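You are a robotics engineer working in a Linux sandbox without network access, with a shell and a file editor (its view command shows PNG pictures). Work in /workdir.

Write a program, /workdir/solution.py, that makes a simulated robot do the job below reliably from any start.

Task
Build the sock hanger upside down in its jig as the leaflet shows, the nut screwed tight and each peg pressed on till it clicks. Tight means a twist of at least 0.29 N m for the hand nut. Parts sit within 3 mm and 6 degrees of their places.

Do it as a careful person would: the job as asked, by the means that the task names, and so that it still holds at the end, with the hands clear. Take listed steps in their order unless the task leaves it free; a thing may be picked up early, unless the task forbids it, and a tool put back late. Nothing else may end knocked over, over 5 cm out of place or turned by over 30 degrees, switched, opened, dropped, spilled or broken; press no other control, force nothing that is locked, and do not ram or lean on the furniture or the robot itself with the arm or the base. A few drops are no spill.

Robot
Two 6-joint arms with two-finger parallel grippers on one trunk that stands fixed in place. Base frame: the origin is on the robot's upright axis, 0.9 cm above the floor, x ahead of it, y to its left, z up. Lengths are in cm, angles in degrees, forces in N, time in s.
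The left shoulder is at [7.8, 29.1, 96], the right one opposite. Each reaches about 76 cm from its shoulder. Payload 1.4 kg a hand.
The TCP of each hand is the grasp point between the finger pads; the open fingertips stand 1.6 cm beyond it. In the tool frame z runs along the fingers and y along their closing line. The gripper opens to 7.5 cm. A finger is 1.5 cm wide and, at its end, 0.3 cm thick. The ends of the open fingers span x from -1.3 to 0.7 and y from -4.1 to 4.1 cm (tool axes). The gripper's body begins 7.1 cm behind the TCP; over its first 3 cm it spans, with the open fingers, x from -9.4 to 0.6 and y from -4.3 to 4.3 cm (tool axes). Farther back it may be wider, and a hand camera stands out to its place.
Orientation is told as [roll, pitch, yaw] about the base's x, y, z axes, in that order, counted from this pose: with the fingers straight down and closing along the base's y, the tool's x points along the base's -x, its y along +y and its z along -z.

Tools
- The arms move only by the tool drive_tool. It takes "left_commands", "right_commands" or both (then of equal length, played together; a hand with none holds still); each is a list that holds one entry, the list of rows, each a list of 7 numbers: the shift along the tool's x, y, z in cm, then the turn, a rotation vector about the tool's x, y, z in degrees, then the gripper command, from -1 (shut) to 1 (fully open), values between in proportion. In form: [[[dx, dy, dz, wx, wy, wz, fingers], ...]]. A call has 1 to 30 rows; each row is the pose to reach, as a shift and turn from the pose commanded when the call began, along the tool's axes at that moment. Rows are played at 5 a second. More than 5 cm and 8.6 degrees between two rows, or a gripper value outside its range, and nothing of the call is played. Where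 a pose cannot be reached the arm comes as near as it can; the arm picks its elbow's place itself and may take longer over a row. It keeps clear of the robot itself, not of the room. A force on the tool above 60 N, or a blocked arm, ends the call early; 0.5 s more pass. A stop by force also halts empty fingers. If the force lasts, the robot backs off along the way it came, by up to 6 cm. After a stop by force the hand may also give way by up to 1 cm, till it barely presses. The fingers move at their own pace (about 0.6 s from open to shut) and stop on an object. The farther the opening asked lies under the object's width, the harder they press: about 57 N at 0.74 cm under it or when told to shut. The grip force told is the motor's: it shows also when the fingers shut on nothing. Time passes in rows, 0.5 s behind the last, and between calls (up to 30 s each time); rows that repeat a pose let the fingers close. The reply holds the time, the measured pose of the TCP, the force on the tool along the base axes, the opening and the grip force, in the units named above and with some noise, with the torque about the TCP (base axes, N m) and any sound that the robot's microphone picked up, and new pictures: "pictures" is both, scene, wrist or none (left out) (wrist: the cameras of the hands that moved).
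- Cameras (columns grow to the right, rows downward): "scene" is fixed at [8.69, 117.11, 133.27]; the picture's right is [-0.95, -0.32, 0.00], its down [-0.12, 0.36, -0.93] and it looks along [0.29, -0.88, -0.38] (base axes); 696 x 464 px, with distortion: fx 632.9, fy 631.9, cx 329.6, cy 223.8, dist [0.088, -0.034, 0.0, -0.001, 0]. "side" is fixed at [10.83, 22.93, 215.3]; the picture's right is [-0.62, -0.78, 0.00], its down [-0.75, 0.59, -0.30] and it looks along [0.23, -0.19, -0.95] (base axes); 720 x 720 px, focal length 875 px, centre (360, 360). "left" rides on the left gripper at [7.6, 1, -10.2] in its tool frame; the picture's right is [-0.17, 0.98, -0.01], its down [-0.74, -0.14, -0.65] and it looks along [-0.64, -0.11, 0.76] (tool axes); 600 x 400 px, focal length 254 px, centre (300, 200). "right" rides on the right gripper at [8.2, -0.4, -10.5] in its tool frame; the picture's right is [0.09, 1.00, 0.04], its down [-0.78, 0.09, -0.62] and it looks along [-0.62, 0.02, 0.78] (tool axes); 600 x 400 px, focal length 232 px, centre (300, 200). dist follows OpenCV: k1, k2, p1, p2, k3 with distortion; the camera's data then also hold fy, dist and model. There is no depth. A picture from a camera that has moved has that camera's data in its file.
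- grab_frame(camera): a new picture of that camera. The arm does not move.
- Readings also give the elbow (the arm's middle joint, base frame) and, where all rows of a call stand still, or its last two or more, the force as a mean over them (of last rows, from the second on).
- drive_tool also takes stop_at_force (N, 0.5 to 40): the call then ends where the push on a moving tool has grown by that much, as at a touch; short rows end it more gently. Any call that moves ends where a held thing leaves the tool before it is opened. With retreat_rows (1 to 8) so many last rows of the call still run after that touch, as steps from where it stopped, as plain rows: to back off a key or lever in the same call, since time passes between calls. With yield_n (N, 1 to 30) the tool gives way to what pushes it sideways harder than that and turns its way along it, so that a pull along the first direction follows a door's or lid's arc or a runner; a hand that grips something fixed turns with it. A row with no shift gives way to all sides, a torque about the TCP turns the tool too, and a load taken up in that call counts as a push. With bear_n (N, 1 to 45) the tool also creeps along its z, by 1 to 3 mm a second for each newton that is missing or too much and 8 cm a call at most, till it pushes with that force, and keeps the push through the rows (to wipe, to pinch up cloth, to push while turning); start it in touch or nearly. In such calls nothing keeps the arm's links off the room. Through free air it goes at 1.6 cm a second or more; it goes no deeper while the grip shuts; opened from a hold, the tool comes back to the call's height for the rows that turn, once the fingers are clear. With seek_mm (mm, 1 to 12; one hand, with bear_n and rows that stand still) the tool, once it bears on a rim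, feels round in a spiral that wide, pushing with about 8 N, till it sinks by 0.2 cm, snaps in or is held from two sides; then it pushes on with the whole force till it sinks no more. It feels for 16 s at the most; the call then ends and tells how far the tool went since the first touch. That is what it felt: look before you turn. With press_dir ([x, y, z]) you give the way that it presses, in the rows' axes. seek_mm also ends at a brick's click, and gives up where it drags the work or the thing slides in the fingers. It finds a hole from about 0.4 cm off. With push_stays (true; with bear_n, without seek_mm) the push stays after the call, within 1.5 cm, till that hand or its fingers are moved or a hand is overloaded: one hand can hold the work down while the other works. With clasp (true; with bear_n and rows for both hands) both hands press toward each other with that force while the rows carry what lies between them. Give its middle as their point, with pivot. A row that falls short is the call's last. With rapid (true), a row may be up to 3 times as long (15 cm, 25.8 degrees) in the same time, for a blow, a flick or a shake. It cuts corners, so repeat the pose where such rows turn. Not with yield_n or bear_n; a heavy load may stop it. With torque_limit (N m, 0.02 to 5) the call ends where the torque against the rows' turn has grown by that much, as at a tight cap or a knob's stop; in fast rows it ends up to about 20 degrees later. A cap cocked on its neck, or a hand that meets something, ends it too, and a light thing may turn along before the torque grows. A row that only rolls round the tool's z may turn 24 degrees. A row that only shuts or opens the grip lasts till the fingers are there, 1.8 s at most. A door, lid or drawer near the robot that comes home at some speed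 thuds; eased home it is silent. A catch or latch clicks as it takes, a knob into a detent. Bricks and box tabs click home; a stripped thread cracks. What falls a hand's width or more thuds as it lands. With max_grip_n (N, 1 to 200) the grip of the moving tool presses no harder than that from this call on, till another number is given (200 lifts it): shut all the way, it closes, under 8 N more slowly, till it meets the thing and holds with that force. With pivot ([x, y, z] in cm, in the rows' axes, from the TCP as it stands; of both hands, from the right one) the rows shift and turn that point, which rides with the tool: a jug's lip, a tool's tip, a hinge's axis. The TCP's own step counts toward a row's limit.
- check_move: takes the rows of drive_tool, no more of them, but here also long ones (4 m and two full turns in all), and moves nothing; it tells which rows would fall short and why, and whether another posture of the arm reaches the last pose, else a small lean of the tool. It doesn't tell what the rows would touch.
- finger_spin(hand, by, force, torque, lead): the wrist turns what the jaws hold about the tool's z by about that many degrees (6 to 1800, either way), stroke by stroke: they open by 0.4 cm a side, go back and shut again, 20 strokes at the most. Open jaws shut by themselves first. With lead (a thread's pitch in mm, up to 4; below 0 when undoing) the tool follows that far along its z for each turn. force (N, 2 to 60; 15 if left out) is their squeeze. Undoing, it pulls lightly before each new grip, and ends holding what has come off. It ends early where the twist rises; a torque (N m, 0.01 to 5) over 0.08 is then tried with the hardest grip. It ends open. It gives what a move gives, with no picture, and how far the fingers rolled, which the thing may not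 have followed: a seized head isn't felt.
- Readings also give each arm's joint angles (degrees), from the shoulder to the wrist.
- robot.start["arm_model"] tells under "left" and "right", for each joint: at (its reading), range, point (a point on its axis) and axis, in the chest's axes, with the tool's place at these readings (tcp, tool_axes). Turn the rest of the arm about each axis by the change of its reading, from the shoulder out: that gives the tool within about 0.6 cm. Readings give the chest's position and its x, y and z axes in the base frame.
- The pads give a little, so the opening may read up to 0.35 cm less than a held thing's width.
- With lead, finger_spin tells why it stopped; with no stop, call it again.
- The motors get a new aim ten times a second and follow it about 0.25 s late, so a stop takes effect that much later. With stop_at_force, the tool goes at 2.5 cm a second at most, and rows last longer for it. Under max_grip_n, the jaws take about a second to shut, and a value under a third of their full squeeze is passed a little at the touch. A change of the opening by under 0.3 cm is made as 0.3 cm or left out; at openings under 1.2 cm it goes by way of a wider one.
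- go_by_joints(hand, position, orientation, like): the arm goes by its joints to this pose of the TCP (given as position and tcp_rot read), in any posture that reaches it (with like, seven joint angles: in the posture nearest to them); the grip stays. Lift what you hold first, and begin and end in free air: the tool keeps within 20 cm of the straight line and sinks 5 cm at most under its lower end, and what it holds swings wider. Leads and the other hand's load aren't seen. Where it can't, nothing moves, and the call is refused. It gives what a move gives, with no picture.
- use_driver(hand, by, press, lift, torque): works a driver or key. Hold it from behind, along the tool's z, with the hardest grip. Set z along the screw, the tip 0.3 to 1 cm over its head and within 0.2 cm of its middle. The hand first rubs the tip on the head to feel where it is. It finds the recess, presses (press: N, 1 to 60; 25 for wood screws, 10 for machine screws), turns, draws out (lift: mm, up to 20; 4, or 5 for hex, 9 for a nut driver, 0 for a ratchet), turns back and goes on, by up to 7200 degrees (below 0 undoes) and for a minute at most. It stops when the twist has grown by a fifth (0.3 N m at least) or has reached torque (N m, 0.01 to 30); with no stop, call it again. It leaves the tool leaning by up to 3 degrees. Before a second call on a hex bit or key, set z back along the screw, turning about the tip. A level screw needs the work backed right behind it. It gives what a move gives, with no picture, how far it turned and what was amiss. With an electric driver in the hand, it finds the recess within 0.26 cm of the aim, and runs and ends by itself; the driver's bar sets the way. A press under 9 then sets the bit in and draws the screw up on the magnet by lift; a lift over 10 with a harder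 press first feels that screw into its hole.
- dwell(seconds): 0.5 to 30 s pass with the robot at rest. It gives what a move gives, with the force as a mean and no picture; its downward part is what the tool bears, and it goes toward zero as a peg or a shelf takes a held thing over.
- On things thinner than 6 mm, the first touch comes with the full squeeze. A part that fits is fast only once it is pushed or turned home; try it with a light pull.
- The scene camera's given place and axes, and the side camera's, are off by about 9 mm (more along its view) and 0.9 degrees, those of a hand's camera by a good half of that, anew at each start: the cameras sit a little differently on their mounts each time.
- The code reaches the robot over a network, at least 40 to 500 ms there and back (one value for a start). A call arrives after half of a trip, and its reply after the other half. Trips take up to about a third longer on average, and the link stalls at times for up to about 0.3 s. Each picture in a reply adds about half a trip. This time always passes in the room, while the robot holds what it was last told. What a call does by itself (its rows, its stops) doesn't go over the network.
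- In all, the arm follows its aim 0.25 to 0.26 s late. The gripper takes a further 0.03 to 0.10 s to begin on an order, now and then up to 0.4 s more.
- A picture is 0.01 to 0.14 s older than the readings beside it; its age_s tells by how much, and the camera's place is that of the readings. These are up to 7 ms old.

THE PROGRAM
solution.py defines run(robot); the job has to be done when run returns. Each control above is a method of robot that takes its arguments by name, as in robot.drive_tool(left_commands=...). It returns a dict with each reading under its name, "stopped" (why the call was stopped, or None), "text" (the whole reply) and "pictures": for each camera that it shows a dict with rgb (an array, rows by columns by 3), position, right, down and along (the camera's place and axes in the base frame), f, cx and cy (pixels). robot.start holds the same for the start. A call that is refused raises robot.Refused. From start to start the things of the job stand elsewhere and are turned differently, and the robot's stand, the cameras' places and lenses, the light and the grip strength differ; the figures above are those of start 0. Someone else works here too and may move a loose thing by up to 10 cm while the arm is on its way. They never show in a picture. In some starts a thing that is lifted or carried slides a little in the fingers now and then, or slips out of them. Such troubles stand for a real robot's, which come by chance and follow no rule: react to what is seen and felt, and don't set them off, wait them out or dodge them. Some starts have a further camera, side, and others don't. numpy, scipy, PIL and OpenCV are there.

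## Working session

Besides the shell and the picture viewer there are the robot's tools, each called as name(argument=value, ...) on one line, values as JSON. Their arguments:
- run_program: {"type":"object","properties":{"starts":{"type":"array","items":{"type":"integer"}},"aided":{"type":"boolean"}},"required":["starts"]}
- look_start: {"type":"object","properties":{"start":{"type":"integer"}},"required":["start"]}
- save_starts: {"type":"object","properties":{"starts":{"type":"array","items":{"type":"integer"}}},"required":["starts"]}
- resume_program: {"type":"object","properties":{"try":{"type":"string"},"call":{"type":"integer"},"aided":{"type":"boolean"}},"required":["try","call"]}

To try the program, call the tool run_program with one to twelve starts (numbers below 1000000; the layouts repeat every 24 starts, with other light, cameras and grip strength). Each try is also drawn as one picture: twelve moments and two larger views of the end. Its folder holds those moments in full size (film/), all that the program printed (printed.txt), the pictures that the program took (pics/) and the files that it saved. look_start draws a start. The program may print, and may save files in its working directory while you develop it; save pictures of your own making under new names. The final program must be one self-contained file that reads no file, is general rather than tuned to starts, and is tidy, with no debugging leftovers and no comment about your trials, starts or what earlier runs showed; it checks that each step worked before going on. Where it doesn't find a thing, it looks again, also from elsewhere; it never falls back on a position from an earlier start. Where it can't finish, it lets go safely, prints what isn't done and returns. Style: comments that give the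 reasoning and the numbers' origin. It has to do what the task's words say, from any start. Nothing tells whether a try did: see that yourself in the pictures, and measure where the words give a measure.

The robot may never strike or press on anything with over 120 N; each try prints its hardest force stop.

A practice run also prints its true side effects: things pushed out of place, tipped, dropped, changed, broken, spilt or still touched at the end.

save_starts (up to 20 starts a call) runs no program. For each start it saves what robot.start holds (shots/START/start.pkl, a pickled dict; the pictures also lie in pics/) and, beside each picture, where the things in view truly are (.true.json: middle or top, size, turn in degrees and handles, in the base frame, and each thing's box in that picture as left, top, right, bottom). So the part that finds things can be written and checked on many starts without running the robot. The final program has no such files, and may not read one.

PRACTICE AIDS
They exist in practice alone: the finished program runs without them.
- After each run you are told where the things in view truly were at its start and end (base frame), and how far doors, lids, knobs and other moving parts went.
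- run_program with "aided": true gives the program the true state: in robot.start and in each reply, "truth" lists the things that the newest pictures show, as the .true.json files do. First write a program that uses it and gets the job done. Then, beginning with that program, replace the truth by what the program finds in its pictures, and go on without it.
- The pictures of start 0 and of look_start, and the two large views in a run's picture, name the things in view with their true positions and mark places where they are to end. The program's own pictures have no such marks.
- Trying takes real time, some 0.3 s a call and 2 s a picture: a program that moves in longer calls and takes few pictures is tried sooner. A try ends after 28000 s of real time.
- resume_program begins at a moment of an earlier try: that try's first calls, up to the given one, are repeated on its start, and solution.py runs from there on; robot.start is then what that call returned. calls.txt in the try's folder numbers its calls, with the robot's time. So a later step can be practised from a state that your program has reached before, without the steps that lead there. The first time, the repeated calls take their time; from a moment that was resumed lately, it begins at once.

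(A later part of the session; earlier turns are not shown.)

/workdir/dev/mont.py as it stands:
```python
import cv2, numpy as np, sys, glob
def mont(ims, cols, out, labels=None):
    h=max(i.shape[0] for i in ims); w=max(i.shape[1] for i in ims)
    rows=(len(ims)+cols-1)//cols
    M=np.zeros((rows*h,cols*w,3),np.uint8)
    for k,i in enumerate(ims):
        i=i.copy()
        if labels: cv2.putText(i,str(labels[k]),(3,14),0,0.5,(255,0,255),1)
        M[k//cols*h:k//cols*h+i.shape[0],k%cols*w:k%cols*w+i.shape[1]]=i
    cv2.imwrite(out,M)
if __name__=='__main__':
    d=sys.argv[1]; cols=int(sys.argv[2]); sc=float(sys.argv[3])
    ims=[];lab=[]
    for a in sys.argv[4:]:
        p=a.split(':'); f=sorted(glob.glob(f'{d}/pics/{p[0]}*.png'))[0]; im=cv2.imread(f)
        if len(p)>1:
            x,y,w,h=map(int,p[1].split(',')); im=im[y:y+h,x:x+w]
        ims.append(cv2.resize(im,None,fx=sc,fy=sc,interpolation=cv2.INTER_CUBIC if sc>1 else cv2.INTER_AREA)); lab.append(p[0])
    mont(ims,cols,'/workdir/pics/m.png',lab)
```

```bash
cd /workdir && cat src/55_find.py
```

```text
# ---------------------------------------------------------------------------
# Finding things. Colours, seen from above, say roughly where a thing may lie;
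# only a fit of its edges makes it count as found.
# ---------------------------------------------------------------------------

KIT = {"teal": ("arm", 4), "orange": ("disc", 1), "dark": ("nut", 1),
       "yellow": ("peg", 4), "blue": ("peg", 4), "red": ("peg", 1)}
# How a part rests on a level top, with its middle over the origin. A peg's jaws hang 3 degrees below its socket.
RESTS = {"arm": pose(), "disc": pose(), "nut": pose(), "peg": pose((-PEG_LENGTH / 2, 0, PEG_RADIUS + 0.07), turn(Y * 93))}


def footprint(points, yaw, cell, rim):
    """A template of the points' hull, seen from above: it adds up to 1 inside, and to -1 on a rim around it."""
    half = int((norm(points[:, :2]).max() + rim) / cell) + 2
    inside = np.zeros((2 * half + 1,) * 2, np.uint8)
    cells = (points @ turn(Z * yaw).T)[:, :2] / cell + half
    cv2.fillConvexPoly(inside, cv2.convexHull(np.int32(cells * 8)), 1, shift=3)
    around = (ndimage.distance_transform_edt(inside == 0) <= rim / cell) & (inside == 0)
    return np.float32(inside / inside.sum() - around / max(around.sum(), 1))


def level_grid(middle, reach, cell):
    steps = np.arange(-reach, reach + cell / 2, cell)
    return np.stack([*np.meshgrid(steps + middle[0], steps + middle[1]), np.zeros((len(steps),) * 2)], -1)


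def seen_from_above(picture, image, points):
    """An image's values at a grid of points in the room; 0 outside the picture."""
    pixels, depth = picture.project(points)
    return cv2.remap(np.float32(image), np.float32(pixels), None, cv2.INTER_LINEAR) * (depth > 2)


def best_places(scores, grid, yaws, count, apart):
    """The highest peaks of a stack of score maps, one for each yaw: score, position and yaw."""
    top = scores.max(0)
    for _ in range(count):
        at = np.unravel_index(top.argmax(), top.shape)
        yield top[at], grid[at], yaws[scores[(slice(None), *at)].argmax()]
        top[norm(grid - grid[at]) < apart] = -np.inf


def leaflet_layers():
    """The leaflet shows as print higher up, and as paper that is paler than the table before and beside it."""
    def strip(z, y0, y1, ahead=0.0):
        x = z * math.tan(LEAFLET_LEAN * RAD) + ahead
        return box(x - 0.7, x + 0.7, y0, y1, z, z)[0]

    layers = [("print", strip(z, -20, 20), 0, 1) for z in (11, 16, 21)]
    for sign in (1, -1):
        layers.append(("white", strip(0, -21, 21, 1.4 * sign), 0, 2 * sign))
        layers += [("white", strip(4, end * (21 - 0.5 * sign), end * (21 - 4 * sign)), 0, 0.6 * sign) for end in (1, -1)]
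    return layers


class Finder(Workplace):
    def __init__(self, robot):
        super().__init__(robot)
        self.ground, self.eyes, self.last_seen = None, [], {}

    def recall(self, hand, picture):
        """Put an arm's model back to where a picture was taken."""
        self.estimator.arm_moved(hand.model, picture.joints)
        picture.pose = hand.model.camera

    def find_fixture(self, views, kind, material, layers, period, table):
        """Search all pictures at once. A layer is (material, points of a level outline, width of its rim, weight)."""
        grid, yaws = level_grid((45, 0), 80, 1.0), np.arange(0, period, 5)
        scores = np.zeros((len(yaws), *grid.shape[:2]))
        clear = [~(picture.hidden | picture.mask(self.things + [self.shelf], self.scale, 3)) for _, picture in views]
        votes = {look: [(2 * likeness(picture.rgb, look) - 1) * free for (_, picture), free in zip(views, clear)]
                 for look in {layer[0] for layer in layers}}
        for look, points, rim, weight in layers:
            level = grid + Z * (table + points[0, 2])
            total, count = (sum(seen_from_above(picture, image, level) for (_, picture), image in zip(views, images))
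                            for images in (votes[look], clear))
            evidence = np.float32(total / (count + 1))
            scores += [weight * cv2.filter2D(evidence, -1, footprint(points, yaw, 1.0, rim)) for yaw in yaws]
        if kind == "leaflet":  # it faces the robot and can't stand in the jig
            scores[np.abs(angle_gap(yaws[:, None, None], np.arctan2(grid[..., 1], grid[..., 0]) / RAD)) > 45] = -np.inf
            scores[:, norm((grid - self.jig.position)[..., :2]) < 18] = -np.inf
        found = []
        for _, position, yaw in best_places(scores, grid, yaws, 3, 5):
            thing = Thing(kind, SHAPES[kind], material, pose(position + Z * table, turn(Z * yaw)), scales=kind != "leaflet")
            slack = doubt((1.3, 1.3, 1.0 if kind == "jig" else 0.02), (0.05, 5 if kind == "leaflet" else 0.05, 3), turn(Z * yaw))
            worth = []
            for hand, picture in views:
                self.recall(hand, picture)
                fit = self.fit(hand, picture, thing, slack)
                worth.append(fit.support**2 * fit.outline)
            found.append((sum(worth), thing, worth))
        _, thing, worth = max(found, key=lambda entry: entry[0])
        dbg("fixture", kind, [(round(f[0]), f[1].position, round(heading(f[1].pose[:3, 0]))) for f in found])  #DBG
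        self.estimator.put(thing, slack, self.jig)
        # Weak evidence first, while the arms' errors are large; the leaflet's print is easily taken for its edge.
        for scatter, index in itertools.product((200, 60 if kind == "leaflet" else 15), np.argsort(worth)[::-1]):
            self.recall(*views[index])
            thing.trust += self.track(*views[index], thing, scatter, 0.45)
        if not thing.trust and kind != "leaflet":  # an unsure leaflet is still worth keeping clear of
            self.estimator.forget(thing)
            return None
        return thing

    def find_fixtures(self, views):
        """Find the jig with its hub, the pin board and the leaflet."""
        plate, top = SHAPES["jig"].corners[0][4:], circle(4, DECK)
        self.jig = self.find_fixture(views, "jig", "wood", [("wood", plate, 4, 1), ("white", top, 0, 0.5)], 90, TABLE_GUESS)
        if self.jig is None:
            raise Setback("the jig is not in sight")
        self.hub = Thing("hub", SHAPES["hub"], "white", self.jig.pose @ pose(Z * DECK * self.scale))
        self.hub.mounted = True
        self.estimator.put(self.hub, doubt((0.08, 0.08, 0.03), (0.1, 0.1, 0.8)), self.jig)
        self.find_fixture(views, "board", "wood", [("wood", SHAPES["board"].corners[0][4:], 3, 1)], 90, self.table)
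        self.find_fixture(views, "leaflet", "white", leaflet_layers(), 360, self.table)

    def heights(self, points, kinds=("jig", "board"), but=None):
        """The height above the table of what lies under each point, up to a part's thickness above the plates."""
        levels = np.arange(0.1, 2.6, 0.2) * self.scale
        probes = (points[:, None] * (1, 1, 0) + np.outer(self.table + levels, Z)).reshape(-1, 3)
        filled = np.zeros(len(probes), bool)
        for thing in self.things:
            if thing is not but and thing.holder is None and thing.kind in kinds:
                filled |= thing.shape.distances(apply(inverse(thing.pose), probes) / self.scale, 0.1) < 0
        return (filled.reshape(len(points), -1) * (levels + 0.1 * self.scale)).max(1)

    def resting(self, kind, position, yaw, but=None):
        """The pose of a part that lies there with its middle lowest, and its doubt, which is larger near a step."""
        frame = pose((*position[:2], self.table), turn(Z * yaw))
        rest = pose(RESTS[kind][:3, 3] * self.scale, RESTS[kind][:3, :3])
        cloud = apply(rest, CLOUDS[kind] * self.scale)
        even = np.ptp(self.heights(apply(frame, cloud * (1.05, 1.2, 1)), ("jig", "board", *PARTS), but)) < 0.1
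        lift, tilt = (0.03, 0.5) if even else (0.2, 3 if kind == "arm" else 7)
        spin = (12, max(tilt, 2), 7) if kind == "peg" else (tilt, tilt, 5)
        along = np.linspace(cloud[:, 0].min(), cloud[:, 0].max(), 21)
        under = np.minimum(self.heights(apply(frame, np.outer(along, X))), PLATE * self.scale)
        slopes = np.linspace(-0.3, 0.3, 31)
        middles = (under - np.outer(slopes, along)).max(1)
        propped = pose(Z * middles.min(), turn(-Y * math.atan(slopes[middles.argmin()]) / RAD))
        return frame @ propped @ rest, doubt((0.35, 0.35, lift), spin, frame[:3, :3])

    def other_ways(self, part):
        """Poses that look much like a part's own: the same way round, and end for end."""
        ends = [part.pose]
        if part.kind in ("arm", "peg"):
            middle = Z * PEG_LENGTH / 2 * self.scale if part.kind == "peg" else 0 * Z
            along = part.pose[:3, 2 if part.kind == "peg" else 0]
            aside = unit(np.cross(Z, along))
            flip = turn(180 * np.cross(along, aside)) @ turn(aside * 6 * (part.kind == "peg"))
            ends.append(nudged(part.pose @ pose(middle), 0, turn_of(flip)) @ pose(-middle))
        return [[end @ pose(axes=turn(Z * roll)) for roll in ((0, 90) if part.kind == "peg" else (0,))] for end in ends]

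    def try_ways(self, hand, picture, part, slack):
        """The best fit for each way round of a part."""
        others = [thing for thing in self.screens() if thing is not part]
        fits = []
        for frames in self.other_ways(part):
            twins = [Thing(part.kind, part.shape, part.material, frame) for frame in frames]
            for twin in twins:
                twin.tints = part.tints
            fits.append(max((self.estimator.fit(hand.model, picture, twin, others, slack) for twin in twins),
                            key=lambda fit: fit.merit))
        return fits

    def review(self, hand, picture, part):
        """Check a loose part against a picture: is it still there, and which way round? Tells whether it was seen."""
        middle = apply(part.pose, part.shape.middle * self.scale)
        if not picture.contains(middle):
            return False
        sharpness = min(picture.focal[0] / norm(middle - picture.pose[:3, 3]) / 10, 1.5)**2  # 1 at 10 pixels a cm
        fits = self.try_ways(hand, picture, part, doubt((0.2, 0.2, 0.1), 5 if part.kind == "peg" else 2))
        weight = sharpness * min(fit.shown for fit in fits)**2
        support = max(fit.support for fit in fits)
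        part.trust = min(part.trust + weight * np.interp(support, (0.35, 0.6, 0.8), (-3, 0, 1)), 2)
        dbg("      review", part.material, middle, "w %.2f" % weight, [(round(f.support, 2), round(f.merit, 2)) for f in fits], "trust %.1f bias %.2f" % (part.trust, part.bias))  #DBG
        if part.trust < 0:
            self.last_seen[part.material] = middle
            self.estimator.forget(part)
        if support < 0.6:
            return False
        part.bias = min(part.bias + weight * (fits[0].merit - fits[-1].merit), 0.3)
        best = fits[0] if part.bias >= 0 else fits[-1]
        if not np.allclose(best.start, part.pose) and (part.bias < 0 or weight > 0.4):
            self.enter(part, best.start)
        part.bias = abs(part.bias)
        self.estimator.loosen(part, doubt((0.05, 0.05, 0.01), 0.5))
        if self.track(hand, picture, part):
            return True
        self.enter(part, best.pose)  # it has been pushed a little
        return self.track(hand, picture, part)

    def enter(self, part, frame):
        middle = apply(frame, part.shape.middle * self.scale)
        part.frame = frame
        yaw = heading(frame[:3, 2 if part.kind == "peg" else 0])
        self.estimator.put(part, self.resting(part.kind, middle, yaw, part)[1], self.jig)

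    def discover(self, hand, picture, material):
        """Enter the parts of one colour that a picture shows and that aren't known yet."""
        kind = KIT[material][0]
        outline = apply(RESTS[kind], CLOUDS[kind]) * self.scale
        height = self.table + outline[:, 2].mean()
        like = likeness(picture.rgb, material)
        if material in ("yellow", "orange", "red"):  # on and near wood, only what is more vivid than the wood counts
            wood = self.jig.tints.get(hand.side, COLOURS["wood"][::2])
            hue, saturation, _ = hsv(picture.rgb)
            like *= ramp(np.abs(angle_gap(hue, wood[0])) / 50 + saturation - wood[1], 0.1, 0.25)
        blind = picture.hidden | picture.mask([self.shelf] + [t for t in self.things if t.kind == "leaflet"], self.scale, 3)
        known = picture.mask([thing for thing in self.things if thing.kind in PARTS], self.scale, 2)
        count, labels, boxes, centres = cv2.connectedComponentsWithStats(np.uint8((like > 0.5) & ~blind & ~known))
        area = cv2.contourArea(cv2.convexHull(np.float32(outline[:, :2])))
        yaws = np.arange(0, 180, {"arm": 6, "peg": 12}.get(kind, 180))
        for label in range(1, count):
            centre = picture.on_level(centres[label], height)
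            reach = norm(centre - picture.pose[:3, 3])
            share = boxes[label, cv2.CC_STAT_AREA] * (picture.project(centre)[1] / picture.focal[0])**2 / area
            if not 0.2 < share < 8 or reach > 55:
                continue
            grid = level_grid(centre, 2 * SHAPES[kind].radius + 3, 0.25)
            level = grid + Z * (height + min(self.heights(centre[None])[0], PLATE))
            blob = cv2.dilate(np.uint8(labels == label), np.ones((5, 5), np.uint8)) * like
            for _ in range(1 + int(share)):
                plan = seen_from_above(picture, blob * ~known, level)
                scores = np.array([cv2.filter2D(plan, -1, footprint(outline, yaw, 0.25, 0.5)) for yaw in yaws])
                places = [place for place in best_places(scores, grid, yaws, 2, 1.0) if place[0] > 0.2]
                part = next(filter(None, (self.prove(hand, picture, material, *place[1:]) for place in places)), None)
                if part is None:
                    break
                known |= picture.mask([part], self.scale, 2)

    def prove(self, hand, picture, material, position, yaw):
        """Enter a part that is thought to lie there, if its edges bear that out."""
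        kind = KIT[material][0]
        frame, slack = self.resting(kind, position, yaw)
        fit = max(self.try_ways(hand, picture, Thing(kind, SHAPES[kind], material, frame), slack), key=lambda fit: fit.merit)
        middle = apply(fit.pose, SHAPES[kind].middle * self.scale)
        dbg("      prove", material, middle, "sup %.2f shown %.2f out %.0f sur %.1f" % (fit.support, fit.shown, fit.outline, fit.surprise))  #DBG
        taken = any(thing.shape.distances(apply(inverse(thing.pose), middle[None]) / self.scale, 1)[0] < 0.25
                    for thing in self.things if thing.kind in PARTS)
        if fit.support < 0.72 or fit.shown < 0.6 or fit.surprise > 5 or taken:
            return None
        part = fit.thing
        self.estimator.put(part, slack, self.jig)
        self.estimator.believe(hand.model, fit, 3)
        self.review(hand, picture, part)
        return part

    def scan(self, hand, picture):
        """Bring everything that a picture shows up to date; gives the loose parts that were seen again."""
        for thing in self.things:
            if thing.kind in ("jig", "board"):
                self.track(hand, picture, thing)
        seen = [part for part in self.loose() if self.review(hand, picture, part)]
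        for material, (_, count) in KIT.items():
            if sum(t.material == material and (t.mounted or t in seen or t.holder is not None) for t in self.things) < count:
                self.discover(hand, picture, material)
        return seen

    def loose(self, material=None):
        return [thing for thing in self.things if thing.kind in PARTS and not thing.mounted
                and thing.holder is None and material in (None, thing.material)]

    def in_sight(self, eye, points):
        """Which points no fixture and no mounted part hides from an eye."""
        free = np.ones(len(points), bool)
        for thing in self.things + [self.shelf]:
            if thing.mounted or thing.kind not in PARTS:
                into, size = inverse(thing.pose), self.scale if thing.scales else 1.0
                free &= ~thing.shape.hides(apply(into, eye) / size, apply(into, points) / size)
        return free

    def inspect(self, target):
        """Take a close picture of a place, from another side than the last times; gives the hand and the picture."""
        options = []
        around = target + circle(2.2, 0.3, sides=8)
        for hand, swivel, tilt, reach in itertools.product(self.hands, (0, -35, 35, -75, 75), (-12, 0, 15, 30), (20, 25, 32)):
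            axes = tool_axes(heading(target - MOUNT[hand.side]) + swivel, tilt)
            # The place is to show a little above the picture's middle, clear of the fingers.
            tool = pose(target - axes @ apply(hand.model.camera_on_tool, turn(X * 18) @ Z * reach), axes)
            links, eye = hand.model.links_for(tool), apply(tool, hand.model.camera_on_tool[:3, 3])
            if joint_room(links) > 1:
                cost = reach / 8 + abs(swivel) / 80 + abs(tilt) / 40 + 8 * np.mean(~self.in_sight(eye, around))
                cost += sum(3 * ramp(norm(eye - old), 12, 0) for old in self.eyes[-12:]) + 0.4 * hand.parked
                options.append((cost, hand, links, eye))
        for _, hand, links, eye in sorted(options, key=lambda option: option[0]):
            if self.cost_at(hand, links, hand.OPEN, self.obstacles(hand), margin=1.5) < 0.5:
                self.eyes.append(eye)
                self.travel(hand, links, hand.OPEN, picture=True)
                return hand, hand.picture()
        raise Setback("no camera can get near that place")

    def search(self, material, count):
        """Look over the table, beginning where such a part was last seen, till enough of them are known."""
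        points = level_grid((45, 0), 80, 4).reshape(-1, 3) + Z * (self.table + 1.5)
        hull = cv2.convexHull(np.float32(self.ground))
        beyond = np.array([-cv2.pointPolygonTest(hull, (float(x), float(y)), True) for x, y, _ in points])
        order = norm(points - self.last_seen.get(material, self.jig.position)) + 3 * np.maximum(beyond, 0)
        left = (beyond < 18) & (self.heights(points) < 2)
        for _ in range(30):
            if len(self.loose(material)) >= count or not left.any():
                break
            target = points[left][order[left].argmin()]
            left &= norm(points - target) > 5
            with contextlib.suppress(Setback):
                hand, picture = self.inspect(target)
                self.scan(hand, picture)
                eye = picture.pose[:3, 3]
                shown = seen_from_above(picture, ~picture.hidden, points[None])[0] > 0.5
                whole = [self.in_sight(eye, points + shift) for shift in circle(1.5, 0, sides=3)]
                left &= ~(shown & picture.contains(points, 25) & np.all(whole, 0) & (norm(points - eye) < 34))

    def gather(self, material, count):
        """Make sure of this many loose parts of a colour: where they are and which way round they lie."""
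        for _ in range(2):
            self.search(material, count)
            for part, _ in itertools.product(self.loose(material), range(2)):
                if part in self.things and (part.trust < 1 or part.bias < {"arm": 0.04, "peg": 0.12}.get(part.kind, 0)):
                    with contextlib.suppress(Setback):
                        self.scan(*self.inspect(apply(part.pose, part.shape.middle * self.scale)))
            for part in sorted(self.loose(material), key=lambda part: -part.trust)[count:]:
                self.estimator.forget(part)  # more than the kit has

    def survey(self):
        """Calibrate the cameras, sweep them over the table from above the leaflet's height, and find everything."""
        views = []
        for hand in self.hands:
            self.calibrate(hand)
            hand.follow([hand.park], opening=hand.OPEN, picture=True)
            views.append((hand, hand.picture()))
        for hand in self.hands:
            for outward, *others in ((45, 8, -8, 82), (0, 15, -22, 77), (-45, 15, -22, 77), (-55, 0, 3, 84), (-10, 0, 3, 84)):
                hand.follow([np.array([outward * np.sign(hand.park[0]), *others, 0, 0])], picture=True)
                views.append((hand, hand.picture()))
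            hand.follow([hand.park])
        try:
            self.find_fixtures(views)
            for view in views:
                self.recall(*view)
                self.scan(*view)
        finally:
            for hand in self.hands:
                hand.read(hand.reply)
        self.mark_ground()
        for material, (_, count) in KIT.items():
            self.gather(material, count)
        self.mark_ground()

    def mark_ground(self):
        """The table is known to reach as far as things stand on it."""
        corners = [apply(thing.pose, thing.shape.corners[0] * self.scale) for thing in self.things if thing.trust >= 1]
        self.ground = np.vstack([points[points[:, 2] < self.table + 3, :2] for points in corners])
```

```bash
cd /workdir && cat src/60_plan.py src/65_handling.py
```

```text
# ---------------------------------------------------------------------------
# Planning. The arms reach far only with the fingers leaning outward, and a
# lying peg has to end upright, so one grip often can't take a part to its
# seat. Then the part is laid on a free spot and gripped anew, by either hand.
# ---------------------------------------------------------------------------

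PAD = np.array([(x, 0, z) for z in np.arange(-0.5, 1.6, 0.1) for x in np.arange(0.5, -0.7 + 0.845 * (z - 1.58), -0.1)])
SPARE = 1.3  # the fingers open this much wider than a part
# A lying peg's level frame (x toward its jaws, z up) in its own, where x is the side that is up.
LYING = pose(axes=np.array([Z, -Y, X]).T)


class Grasp:
    """A tool pose in a part's frame, with the pads' patch between two heights centred on x."""

    def __init__(self, x, low, high, yaw, tilt, width, cost, final=True, frame=np.eye(4)):
        axes = tool_axes(yaw, tilt)
        pad = PAD @ axes.T
        lift = low - pad[:, 2].min() + 0.08
        middle = pad[pad[:, 2] + lift < high].mean(0)
        self.tool = frame @ pose((x - middle[0], -middle[1], lift), axes)
        self.width, self.final = width, final
        self.cost = cost + 0.4 * ((tilt - 10) / 40)**2
        self.label = (x, low, yaw, tilt)  #DBG


def grasps_for(kind):
    tilts = (-32, -24, -12, 0, 12, 24, 34, 44)
    if kind == "arm":
        body = [Grasp(x, 0.22, ARM_HEIGHT, yaw, tilt, 2 * ARM_HALF_WIDTH, cost + 0.3 * (yaw != 0), abs(x) < 3)
                for x, cost in ((-2.4, 0), (0.6, 0.7), (-4.2, 1.5), (3.6, 1.5)) for yaw in (0, 180) for tilt in tilts]
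        return body + [Grasp(ARM_STUDS["yellow"], ARM_HEIGHT + 0.15, ARM_HEIGHT + STUD_HEIGHT, yaw, tilt, 2 * STUD_RADIUS, 6, False)
                       for yaw in (-120, -90, -60, 60, 90, 120) for tilt in (20, 32, 44)]
    if kind == "peg":
        across = [Grasp(x, low, 0.6, yaw, tilt, 2 * PEG_RADIUS, cost, low < -0.3 and x > 2.5, LYING)
                  for x, low, cost in ((2.85, -0.47, 0), (3.7, -0.42, 1.0), (0.8, -0.55, 2.0), (2.6, 0.15, 6.0))
                  for yaw in (0, 180) for tilt in tilts + (-38, 48)]
        return across + [Grasp(PEG_LENGTH / 2, -0.32, 0.4, yaw, tilt, PEG_LENGTH, 3, False, LYING)
                         for yaw in (90, -90) for tilt in (0, 20, 34, 44)]
    width, high = (2 * DISC_RADIUS, DISC_HEIGHT) if kind == "disc" else (2 * NUT_RADIUS, 1.3)
    return [Grasp(0, 0.2 if kind == "disc" else 0.3, high, 0, tilt, width, 0) for tilt in tilts]


GRASPS = {kind: grasps_for(kind) for kind in PARTS}


def all_round(frame, step=15):
    return [frame @ pose(axes=turn(Z * yaw)) for yaw in range(0, 360, step)]


def bearings(part):
    """The frames that a loose part's grasps may refer to: any for a round part; a peg's roll is left out."""
    if part.kind == "peg":
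        along = part.pose[:3, 2]
        level = unit(np.cross(along, Z))
        return [pose(part.position, np.array([np.cross(level, along), level, along]).T)]
    return [part.pose] if part.kind == "arm" else all_round(part.pose)


class Leg:
    """One carry: a hand grips a part and takes it to a seat, or to a spot on the table if seat is None."""

    def __init__(self, cost, hand, part, bearing, grasp, end, seat):
        self.cost, self.hand, self.part, self.bearing = cost, hand, part, bearing
        self.grasp, self.end, self.seat = grasp, end, seat


class Planner:
    REGRIP = 4.0  # the cost of laying a part down on the way

    def __init__(self, place):
        self.place = place

    def spots(self, part):
        """Poses on the bare table, inside the ground that the kit was found on, with their costs."""
        place, scale = self.place, self.place.scale
        free = np.zeros((240, 240), np.uint8)  # a map in centimetres with the robot in its middle
        cv2.fillConvexPoly(free, cv2.convexHull(np.int32(place.ground + 120.5)), 1)
        free = cv2.dilate(free, np.ones((3, 3), np.uint8))
        for thing in place.things:
            if thing is not part:
                for corners in thing.shape.corners:
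                    cv2.fillConvexPoly(free, cv2.convexHull(np.int32(apply(thing.pose, corners * scale)[:, :2] + 120.5)), 0)
        free = cv2.distanceTransform(free, cv2.DIST_L2, 5)
        rest = {"peg": turn(Y * 3) @ LYING[:3, :3].T}.get(part.kind, np.eye(3))
        cloud = CLOUDS[part.kind] * scale
        grid = np.array(list(itertools.product(range(20, 70, 4), range(-68, 69, 4))))
        frames, costs = [], []
        for yaw in range(0, 360, 30):
            axes = turn(Z * yaw) @ rest
            points = cloud @ axes.T
            origins = grid - points[:, :2].mean(0)
            cells = np.int32(origins[:, None] + points[:, :2] + 120.5)
            for origin, room in zip(origins, free[cells[..., 1], cells[..., 0]].min(1)):
                if room > 1.9:
                    frames.append(pose((*origin, place.table - points[:, 2].min()), axes))
                    costs.append(4 / min(room, 7))
        return frames, costs

    def cost_of(self, hand, tool, width, obstacles, rises):
        """The cost of coming down on a pose from above and shutting the fingers there."""
        worst = 0.0
        for rise, gap in [(0, width + SPARE), (0, width)] + [(rise, width + SPARE) for rise in rises]:
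            links = hand.model.links_for(nudged(tool, Z * rise))
            if joint_room(hand.model.joints_for(links)) < 2:
                return math.inf
            worst = max(worst, self.place.cost_at(hand, links, min(gap, hand.OPEN), obstacles))
            if worst == math.inf:
                break
        return worst

    def spot_for(self, hand):
        """A pose of the tool that lays the held part on the table, however it sits in the fingers."""
        part = hand.held
        frames, costs = self.spots(part)
        grip = inverse(part.frame)
        if part.kind == "peg":  # any side of it may be up
            grip = pose(axes=turn(-Z * heading(-grip[:3, 2]))) @ grip
        tools = np.reshape(frames, (-1, 4, 4)) @ grip
        room = joint_room(hand.model.links_for(tools))
        order = np.argsort(costs + 6 / np.clip(room, 0.01, 25) + norm(tools[:, :3, 3] - part.position) / 40)[:40]
        totals = [self.cost_of(hand, tools[k], hand.gap, self.place.obstacles(hand), (3.5,)) + rank / 20 for rank, k in enumerate(order)]
        return tools[order[np.argmin(totals)]]

    def plan(self, part, seats, relays, ghosts=(), direct=True):
        """The first leg of the cheapest way to one of the seats, or None.

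        Costs start as reach alone; the costly check for room is made only for what lies on the best way so far.
        """
        place = self.place
        starts = bearings(part)
        goals = [(seat, frame) for seat in seats
                 for frame in ([seat.pose(place.scale)] if part.kind == "arm" else all_round(seat.pose(place.scale)))]
        spots, spot_costs = self.spots(part) if relays else ([], [])
        frames = np.array(starts + [frame for _, frame in goals] + spots)
        is_start, is_goal = np.arange(len(starts)), len(starts) + np.arange(len(goals))
        is_spot = np.arange(is_goal[-1] + 1, len(frames))
        grasps = GRASPS[part.kind]
        grips = list(itertools.product(place.hands, grasps))
        tools = frames[:, None] @ np.array([grasp.tool for grasp in grasps])
        links = np.concatenate([hand.model.links_for(tools) for hand in place.hands], 1)
        room = joint_room(links)
        costs = np.where(room < 2, np.inf, 6 / np.clip(room, 2, 25) + 1.5 * ramp(np.abs(links[..., 4]), 45, 80))
        costs += [grasp.cost / 2 for _, grasp in grips]
        costs[is_goal] += [0 if grasp.final else np.inf for _, grasp in grips]
        costs[is_spot] += np.reshape(spot_costs, (-1, 1))
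        unchecked = np.ones(costs.shape, bool)
        for count in range(600):
            # The longer the search, the more it favours what it has checked already.
            way = self.cheapest(costs + unchecked * (0.5 + 0.04 * count), is_start, is_goal, is_spot, direct)
            if way is None:
                return None
            fresh = [step for step in way if unchecked[step]]
            if not fresh:
                (start, grip), (end, _) = way[:2]
                hand, grasp = grips[grip]
                total = sum(costs[step] for step in way) + self.REGRIP * (len(way) / 2 - 1)
                seat = goals[end - len(starts)][0] if len(way) == 2 else None
                self.way = [(grips[g][0].side[0], grips[g][1].label, frames[f][:2, 3].round(), round(float(costs[f, g]), 1)) for f, g in way]  #DBG
                return Leg(total, hand, part, start, grasp, frames[end] @ grasp.tool, seat)
            for frame, grip in fresh:
                hand, grasp = grips[grip]
                obstacles = place.obstacles(hand, part) + ([] if frame in is_goal else list(ghosts))
                costs[frame, grip] += self.cost_of(hand, frames[frame] @ grasp.tool, grasp.width * place.scale, obstacles, (1.5, 3.5))
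                unchecked[frame, grip] = False
        return None

    def cheapest(self, costs, starts, goals, spots, direct):
        """The cheapest chain of (frame, grip) pairs from a start to a goal, with up to three regrips."""
        grips = np.arange(costs.shape[1])
        first, last = starts[costs[starts].argmin(0)], goals[costs[goals].argmin(0)]
        to_go, stages, best, way = costs[last, grips], [], math.inf, None
        for regrips in range(4 if len(spots) else 1):
            if regrips:
                onward = costs[spots] + to_go
                via = costs[spots] + onward.min(1)[:, None] + self.REGRIP
                to_go = via.min(0)
                stages.insert(0, (via.argmin(0), onward.argmin(1)))
            totals = costs[first, grips] + to_go
            if totals.min() < best and (regrips or direct):
                best, grip = totals.min(), totals.argmin()
                way = [(first[grip], grip)]
                for spot_of, grip_of in stages:
                    spot = spot_of[grip]
                    way += [(spots[spot], grip), (spots[spot], grip_of[spot])]
                    grip = grip_of[spot]
                way.append((last[grip], grip))
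        return way


class Seat:
    """A part's place on the thing that carries it."""

    def __init__(self, base, frame):
        self.base, self.frame, self.part = base, frame, None

    def pose(self, scale):
        return self.base.pose @ pose(self.frame[:3, 3] * scale, self.frame[:3, :3])




# ---------------------------------------------------------------------------
# Handling: picking a part up, laying it down, and getting it onto its pin
# ---------------------------------------------------------------------------

# How far the pin, screw or stud that a part goes onto stands above the part's seat.
PIN_TOPS = {"arm": PIN_HEIGHT, "disc": SCREW_HEIGHT - ARM_HEIGHT, "nut": SCREW_HEIGHT - ARM_HEIGHT - DISC_HEIGHT,
            "peg": STUD_HEIGHT}


class Handler(Finder):
    def hole(self, part):
        """The mouth of a part's hole, in its own frame."""
        return X * ARM_HOLE * self.scale * (part.kind == "arm")

    def pick(self, leg):
        hand, part, grasp = leg.hand, leg.part, leg.grasp
        dbg("PICK", part.kind, part.material, hand.side, grasp.label, part.position, "cost %.1f" % leg.cost, "seat" if leg.seat else "relay")  #DBG

        def tool(rise):
            return nudged(bearings(part)[leg.bearing] @ grasp.tool, Z * rise)

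        planned = tool(0)
        self.travel(hand, hand.model.links_for(tool(3.5)), grasp.width * self.scale + SPARE, picture=True)
        picture = hand.picture()
        self.track(hand, picture, hand.fingers, 30)
        self.scan(hand, picture)
        moved = inverse(planned) @ tool(0)
        if part not in self.things or norm(moved[:3, 3]) > 1.2 or norm(turn_of(moved[:3, :3])) > 15:
            raise Setback(f"the {part.kind} is not where it was")
        for _ in range(2):
            hand.move(tool(1.5), picture=True)
            self.estimator.loosen(part, doubt((0.1, 0.1, 0.02), 1))
            self.look(hand, [part])
            if norm((hand.model.pose - tool(0))[:2, 3]) < 0.3:
                break
        hand.move(tool(0))
        hand.settle(tool(0), within=0.12)
        dbg("  at grasp err", hand.model.pose[:3, 3] - tool(0)[:3, 3], truth_of(part, self.scale))  #DBG
        hand.grip(0)
        self.take(hand, part)
        hand.move(nudged(hand.model.pose, Z * 3.5), picture=True)
        self.check_hold(hand)
        dbg("  lifted gap", hand.gap, truth_of(part, self.scale))  #DBG

    def take(self, hand, part):
        """From now on the part rides with the hand, centred between its fingers."""
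        frame = inverse(hand.model.pose) @ part.pose
        axis = frame[:3, 0 if part.kind == "arm" and hand.gap > 1 else 2]
        pinch = apply(inverse(frame), Z * 0.8)
        frame = nudged(frame @ pose(pinch), 0, swing(axis, axis * (1, 0, 1))) @ pose(-pinch)
        frame[1, 3] -= apply(frame, X * ARM_STUDS["yellow"] * self.scale * (part.kind == "arm"))[1]
        part.frame, part.holder, part.mounted, hand.held = frame, hand.model, False, part
        self.estimator.put(part, doubt((0.15, 0.07, 0.15), (2, 4, 2)))

    def check_hold(self, hand):
        """Find the held part in the fingers anew: it may have slid, or slipped out."""
        part, picture = hand.held, hand.picture()
        if hand.gap < 0.3:
            raise Setback(f"the {part.kind} is not in the fingers")
        if part.kind == "peg":  # the pads have rolled it till its sides or its jaws' backs lie flat on them
            along = part.frame[:3, 2]
            side = unit(np.cross(Y, along))
            frames = [pose(part.frame[:3, 3], np.array([x, np.cross(along, x), along]).T) for x in (side, np.cross(along, side))]
            merits = []
            for part.frame in frames:
                merits.append(self.fit(hand, picture, part).merit)
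            part.frame = frames[np.argmax(merits)]
        for slide in (0.05, 0.3, 0.8):
            self.estimator.loosen(part, doubt((slide, 0.02, slide), (0.5, 2 + 10 * slide, 0.5)))
            if self.track(hand, picture, part):
                return
        raise Setback(f"the {part.kind} sits oddly in the fingers")

    def let_go(self, hand):
        """Take the push off, open the fingers and rise clear; the part stays where it is thought to be."""
        part = hand.held
        hand.relax()
        part.frame, part.holder, hand.held = part.pose, None, None
        self.estimator.put(part, doubt(0.2, 3))
        hand.grip(hand.gap + SPARE)
        hand.move(nudged(hand.model.pose, Z * 3.5), picture=True)

    def lay_down(self, hand, tool):
        """Put the held part down with the tool at this pose, after a look that the spot is still free."""
        part = hand.held
        self.travel(hand, hand.model.links_for(nudged(tool, Z * 3.5)), picture=True)
        self.scan(hand, hand.picture())
        cloud = apply(tool @ part.frame, CLOUDS[part.kind] * self.scale)
        if self.heights(cloud, PARTS).any():
            raise Setback("something lies on the spot")
        tool = nudged(tool, Z * (self.table - cloud[:, 2].min()))
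        hand.move(tool)
        hand.settle(tool, within=0.15, tries=1)
        self.let_go(hand)
        middle = apply(part.pose, part.shape.middle * self.scale)
        part.frame, slack = self.resting(part.kind, middle, heading(part.pose[:3, 2 if part.kind == "peg" else 0]), part)
        self.estimator.put(part, slack, self.jig)
        part.trust = 0.5
        self.scan(hand, hand.picture())
        dbg("  laid", part in self.things, truth_of(part, self.scale))  #DBG

    def over_seat(self, leg, rise):
        """The tool's pose that holds the part upright, this high over its seat."""
        goal = leg.seat.pose(self.scale)
        if leg.part.kind != "arm":  # a round part goes on at the heading that was planned for the tool
            axes = (leg.end @ leg.part.frame)[:3, :3]
            goal = pose(goal[:3, 3], turn(swing(axes[:, 2], goal[:3, 2])) @ axes)
        return nudged(goal, Z * rise) @ inverse(leg.part.frame)

    def miss(self, part, seat):
        return apply(part.pose, self.hole(part)) - apply(seat.pose(self.scale), self.hole(part))

    def sight(self, leg):
        """How far the held part's hole is from its seat, by one picture of both."""
        hand, part, base = leg.hand, leg.part, leg.seat.base
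        self.estimator.loosen(part, doubt((0.03, 0.02, 0.03), (0.3, 0.7, 0.3)))
        self.estimator.loosen(base, doubt((0.02, 0.02, 0.01), (0.05, 0.05, 0.3)))
        picture = hand.picture()
        if not self.track(hand, picture, part, 1):
            self.check_hold(hand)
        for thing in self.things:
            if thing.mounted:
                self.track(hand, picture, thing, 1 if thing is base else 5)
        return self.miss(part, leg.seat)

    def thread(self, leg):
        """Get the held part's hole over its pin, which leaves less than a millimetre of room.

        The part is set down on the pin's top in small hops. Resting there, its height is known, so one picture
        tells the miss in both level directions. Each landing that fails rules out a spot, so the aim moves on.
        """
        hand, part = leg.hand, leg.part
        top = PIN_TOPS[part.kind] * self.scale
        self.travel(hand, hand.model.links_for(self.over_seat(leg, top + 2.2)), picture=True)
        self.check_hold(hand)
        self.look(hand, [self.jig])
        miss = self.sight(leg)
        spots = level_grid((0, 0), 0.45, 0.025).reshape(-1, 3)[:, :2]
        untried, aim = np.ones(len(spots)), np.zeros(2)
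        for _ in range(5):
            for _ in range(3):
                hand.move(self.over_seat(leg, top + 0.6), picture=True)
                miss = self.sight(leg)
                dbg("  hover", miss, truth_of(part, self.scale))  #DBG
                if norm(miss[:2]) < 0.35 and top < miss[2] < top + 1:
                    break
            air, level = max(miss[2] - top, 0), top
            for count in range(6):
                point = apply(part.pose, self.hole(part))
                hand.hop(point, aim - miss[:2], air, count > 0)
                miss, air = self.sight(leg), 0
                dbg("  hop", miss, "moved", apply(part.pose, self.hole(part)) - point, truth_of(part, self.scale))  #DBG
                if miss[2] < level - 0.1 and norm(miss[:2]) < 0.5:  # it has dipped: see whether it goes on
                    hand.move(nudged(hand.model.pose, -Z * min(0.7, miss[2] + 0.2)), picture=True)
                    miss = self.sight(leg)
                    dbg("  sink", miss, truth_of(part, self.scale))  #DBG
                    if miss[2] < top - (0.2 if part.kind in ("nut", "peg") else 0.4) and norm(miss[:2]) < 0.5:
                        return
                if norm(miss[:2]) > 0.7 or miss[2] < top - 0.4 or angle_between(part.pose[:3, 2], Z) > 3.5:
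                    break
                level = max(level, miss[2])
                ray = unit(point - hand.model.camera[:3, 3])
                spread = 0.2**2 * np.outer(ray, ray) + np.diag([0.05, 0.05, 0.06])**2  # a picture tells little of range
                gain = spread[2] / spread[2, 2]
                miss, spread = miss - gain * (miss[2] - top), (spread - np.outer(gain, spread[2]))[:2, :2]
                untried *= 1 - 0.8 * ramp(norm(spots - miss[:2]), 0.09, 0.04)
                chance = untried * np.exp(-np.sqrt((spots @ np.linalg.inv(spread) * spots).sum(1)))
                aim = spots[ndimage.gaussian_filter(chance.reshape(37, 37), 1.7).argmax()]
                dbg("      miss", miss, "aim", aim)  #DBG
            hand.move(nudged(hand.model.pose, Z * (top + 1 - self.miss(part, leg.seat)[2])))
        raise Setback(f"the {part.kind} did not find its pin")
```

```bash
cd /workdir && cat src/70_job.py src/90_dbg.py dev/v.py
```

```text
# ---------------------------------------------------------------------------
# The job, in the leaflet's order
# ---------------------------------------------------------------------------

class Job(Handler):
    def __init__(self, robot):
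        super().__init__(robot)
        self.planner = Planner(self)
        self.seats = {}

    def seats_for(self, material):
        """The leaflet's places for the parts of a colour, on what has been built so far."""
        if material not in self.seats:
            if material == "teal":
                places = [(self.hub, pose(axes=turn(Z * 90 * k)) @ pose(X * (PIN_RADIUS - ARM_HOLE))) for k in range(4)]
            elif material == "orange":
                places = [(self.hub, pose(Z * ARM_HEIGHT))]
            elif material == "dark":
                places = [(self.seats["orange"][0].part, pose(Z * DISC_HEIGHT))]
            elif material == "red":
                places = [(self.seats["dark"][0].part, pose(Z * NUT_HEIGHT))]
            else:
                places = [(arm.part, pose((ARM_STUDS[material], 0, ARM_HEIGHT))) for arm in self.seats["teal"]]
            self.seats[material] = [Seat(*place) for place in places]
        return self.seats[material]

    def confirm(self, hand, part, seat):
        """After letting go: does the part show on its seat?"""
        part.frame = pose(seat.pose(self.scale)[:3, 3], seat.pose(self.scale)[:3, :3] if part.kind == "arm" else
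                          turn(swing(part.pose[:3, 2], Z)) @ part.pose[:3, :3])
        part.mounted = True
        self.estimator.put(part, doubt((0.05, 0.05, 0.7 if part.kind == "nut" else 0.05), (0.5, 0.5, 5 if part.kind == "peg" else 1)), seat.base)
        seen = self.look(hand, [self.jig, seat.base, part])[-1]
        dbg("  CONFIRM", seen, self.miss(part, seat), truth_of(part, self.scale))  #DBG
        if not seen and not self.track(*self.inspect(apply(part.pose, part.shape.middle)), part):
            self.last_seen[part.material] = part.position
            self.estimator.forget(part)
            raise Setback(f"the {part.kind} did not stay on its seat")
        seat.part = part

    def click(self, leg):
        hand, part = leg.hand, leg.part
        for force in (6, 9, 12, 15, 18, 22, 26, 30):
            hand.play([hand.model.joints + hand.push_offset(part.position, -Z * force)], picture=True)
            dbg("  press", force, self.sight(leg), truth_of(part, self.scale))  #DBG
            if "click" in hand.reply["text"]:
                return

    def mount(self, leg):
        hand, part = leg.hand, leg.part
        self.thread(leg)
        if part.kind == "peg":
            self.click(leg)
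        elif part.kind != "nut":
            for _ in range(3):
                height = self.miss(part, leg.seat)[2]
                if height > 0.3:
                    hand.move(nudged(hand.model.pose, -Z * height))
        else:
            checkpoint(self, "nut", leg)  #DBG
        self.let_go(hand)
        self.confirm(hand, part, leg.seat)

    def recover(self):
        """Lift the hands out of trouble, and lay down what they still hold."""
        for hand in self.hands:
            if not hand.parked:
                hand.resync()
                hand.move(nudged(hand.model.pose, Z * 3), picture=True)
            part = hand.held
            if part and hand.gap < 0.3:
                self.last_seen[part.material], hand.held = part.position, None
                self.estimator.forget(part)
            elif part:
                self.lay_down(hand, self.planner.spot_for(hand))

    def next_leg(self, material):
        seats = [seat for seat in self.seats_for(material) if seat.part is None]
        self.gather(material, len(seats))
        # Far seats first: the hand has to reach over the near ones.
        for seat in sorted(seats, key=lambda seat: -norm(seat.pose(self.scale)[:2, 3])):
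            for relays, limit in ((False, 9), (True, math.inf)):
                legs = [self.planner.plan(part, [seat], relays) for part in self.loose(material)]
                legs = [leg for leg in legs if leg and leg.cost < limit]
                if legs:
                    return min(legs, key=lambda leg: leg.cost)
        raise Setback(f"no way to bring a {material} part to its seat")

    def fill(self, material):
        setbacks = 0
        while any(seat.part is None for seat in self.seats_for(material)):
            try:
                leg = self.next_leg(material)
                self.pick(leg)
                if leg.seat:
                    self.mount(leg)
                    checkpoint(self, material + str(sum(seat.part is not None for seat in self.seats[material])))  #DBG
                else:
                    self.lay_down(leg.hand, leg.end)
            except Setback as setback:
                dbg("SETBACK", setback)  #DBG
                setbacks += 1
                self.recover()
                if setbacks > 3:
                    raise


def draw_fit(im, fit, k, org=(0, 0)):
    if not hasattr(fit, 'dbg'): return
    pixels, normals, misses, left, found, trust, hits = fit.dbg
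    if len(pixels) != len(fit.border): return
    for p, n, m, l, h, b in zip(pixels, normals, misses, left, hits, fit.border):
        q = (p + n * (m - l) + .5 - org) * k - .5
        cv2.circle(im, (int(q[0] * 8), int(q[1] * 8)), 6 if k < 2.5 else 9, ((0, 255, 0) if b else (255, 255, 0)) if h else ((0, 0, 255) if b else (255, 0, 255)), -1, cv2.LINE_AA, 3)


def crop_fit(fit, size=400, more=()):
    pic = fit.picture
    px = fit.dbg[0] if hasattr(fit, 'dbg') else pic.project(fit.thing.position[None])[0]
    c = (px.min(0) + px.max(0)) / 2; r = max((px.max(0) - px.min(0)).max() / 2 + 8, 25)
    k = size / (2 * r); org = c - r + .5
    M = np.array([[k, 0, (.5 - org[0]) * k - .5], [0, k, (.5 - org[1]) * k - .5]])
    im = cv2.warpAffine(np.clip(pic.rgb[..., ::-1], 0, 255).astype(np.uint8), M, (size, size), flags=cv2.INTER_CUBIC)
    for f in (fit, *more): draw_fit(im, f, k, org)
    return im




import os, pickle, time, sys
np.set_printoptions(precision=2, suppress=True, linewidth=250, legacy="1.25")
DBG = dict(calls=-2, pic=None, n=0, im=None, on=True, truth=None, clock=0.)


def dbg(*a):
    if DBG['on']: print(*a, file=open('dbg.txt', 'a'))


def log_call(hand, r):
    DBG['calls'] += 1; DBG['truth'] = r.get('truth'); DBG['clock'] = r['clock']
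    ex = [l for l in r['text'].split('\n') if l.strip() and not l.startswith(('left_', 'right_', 'chest', 'clock', 'left joints allow', 'right joints allow', 'pictures', 'picture'))]
    f = sys._getframe(2); names = []
    while f and len(names) < 4: names.append(f.f_code.co_name); f = f.f_back
    if hasattr(hand, 'aim'):
        dbg('   .', 't%.1f' % r['clock'], hand.side[0], '<'.join(n for n in names if n not in ('play', 'follow')), hand.model.pose[:3, 3], 'lag', (hand.aim - hand.model.joints).round(1), 'F', r[hand.side + '_force'], 'gap', hand.gap, r['stopped'] or '', ex or '')


def flush_pic():
    if DBG['im'] is not None:
        os.makedirs('v', exist_ok=True); cv2.imwrite('v/%03d.jpg' % DBG['n'], DBG['im'], [cv2.IMWRITE_JPEG_QUALITY, 88])


def log_fit(hand, picture, fit):
    if not DBG['on']: return
    if DBG['pic'] is not picture:
        flush_pic(); DBG['pic'] = picture; DBG['n'] += 1
        DBG['im'] = cv2.resize(np.clip(picture.rgb[..., ::-1], 0, 255).astype(np.uint8), None, fx=2, fy=2, interpolation=cv2.INTER_CUBIC)
    if fit is not None and fit.outline > 15:
        draw_fit(DBG['im'], fit, 2)
        dbg('      v%d' % DBG['n'], fit.thing.kind, fit.thing.material, 'sup %.2f out %.0f shown %.2f sur %.1f' % (fit.support, fit.outline, fit.shown, fit.surprise), fit.change)


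NAMES = dict(arm='hanger arm', disc='clamp disc', nut='hand nut', peg='swivel peg', hub='hanger hub', board='pin board')
MIDS = dict(arm=1.02, disc=0.41, nut=1.27, peg=2.68, hub=-1.63, board=0.8)


def truth_of(thing, scale, frame=None):
    if not DBG['truth'] or thing.kind not in NAMES: return ''
    frame = thing.pose if frame is None else frame
    c = apply(frame, Z * MIDS[thing.kind] * scale)
    L = [t for t in DBG['truth'] if t['name'] == NAMES[thing.kind]]
    if not L: return ''
    t = min(L, key=lambda t: norm(t['centre'] - c))
    return 'TRUE-est %s tilt %s/%.0f yaw %s/%.0f foot %s' % (t['centre'] - c, t['tilt'], angle_between(frame[:3, 2], Z), t['yaw'], heading(frame[:3, 0]), t['foot_top_z'])


def log_lead(hand, went, step):
    if DBG['on']: print(hand.side, *np.concatenate([hand.model.joints, hand.aim - hand.model.joints, went, step]).round(2), file=open('lead.txt', 'a'))


def checkpoint(W, name, *more):
    rb = W.hands[0].robot
    if not DBG['on']: return
    for h in W.hands: h.robot = None
    import types
    m = sys.modules.setdefault(Thing.__module__, types.ModuleType(Thing.__module__))
    for k, v in globals().items():
        if isinstance(v, type) and v.__module__ == Thing.__module__: setattr(m, k, v)
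    pickle.dump((W, *more), open(name + '.pkl', 'wb')); dbg("SAVED", name, "clock", DBG["clock"])
    for h in W.hands: h.robot = rb


def restore(robot, path):
    import types
    m = sys.modules.setdefault(Thing.__module__, types.ModuleType(Thing.__module__))
    for k, v in globals().items():
        if isinstance(v, type) and v.__module__ == Thing.__module__: setattr(m, k, v)
    W, *more = pickle.load(open(path, 'rb'))
    for h in W.hands: h.robot = robot
    return (W, *more)


import sys,cv2,glob; sys.path.insert(0,'/workdir/dev')
from mont import mont
# v.py cols scale run:idx[:x,y,w,h] ...   (crop in the picture's own pixels)
cols=int(sys.argv[1]); sc=float(sys.argv[2]); ims=[];lab=[];run=None;crop=None
for a in sys.argv[3:]:
    if '_' in a: run=glob.glob(f'/workdir/runs/*{a.replace("_","_start")}')[0]; continue
    if ',' in a: crop=[2*int(v) for v in a.split(',')]; continue
    im=cv2.imread(f'{run}/v/{int(a):03d}.jpg')
    if crop: x,y,w,h=crop; im=im[y:y+h,x:x+w]
    ims.append(cv2.resize(im,None,fx=sc/2,fy=sc/2,interpolation=cv2.INTER_CUBIC if sc>2 else cv2.INTER_AREA)); lab.append(run[-11:]+' '+a)
mont(ims,cols,'/workdir/pics/m.png',lab)
```

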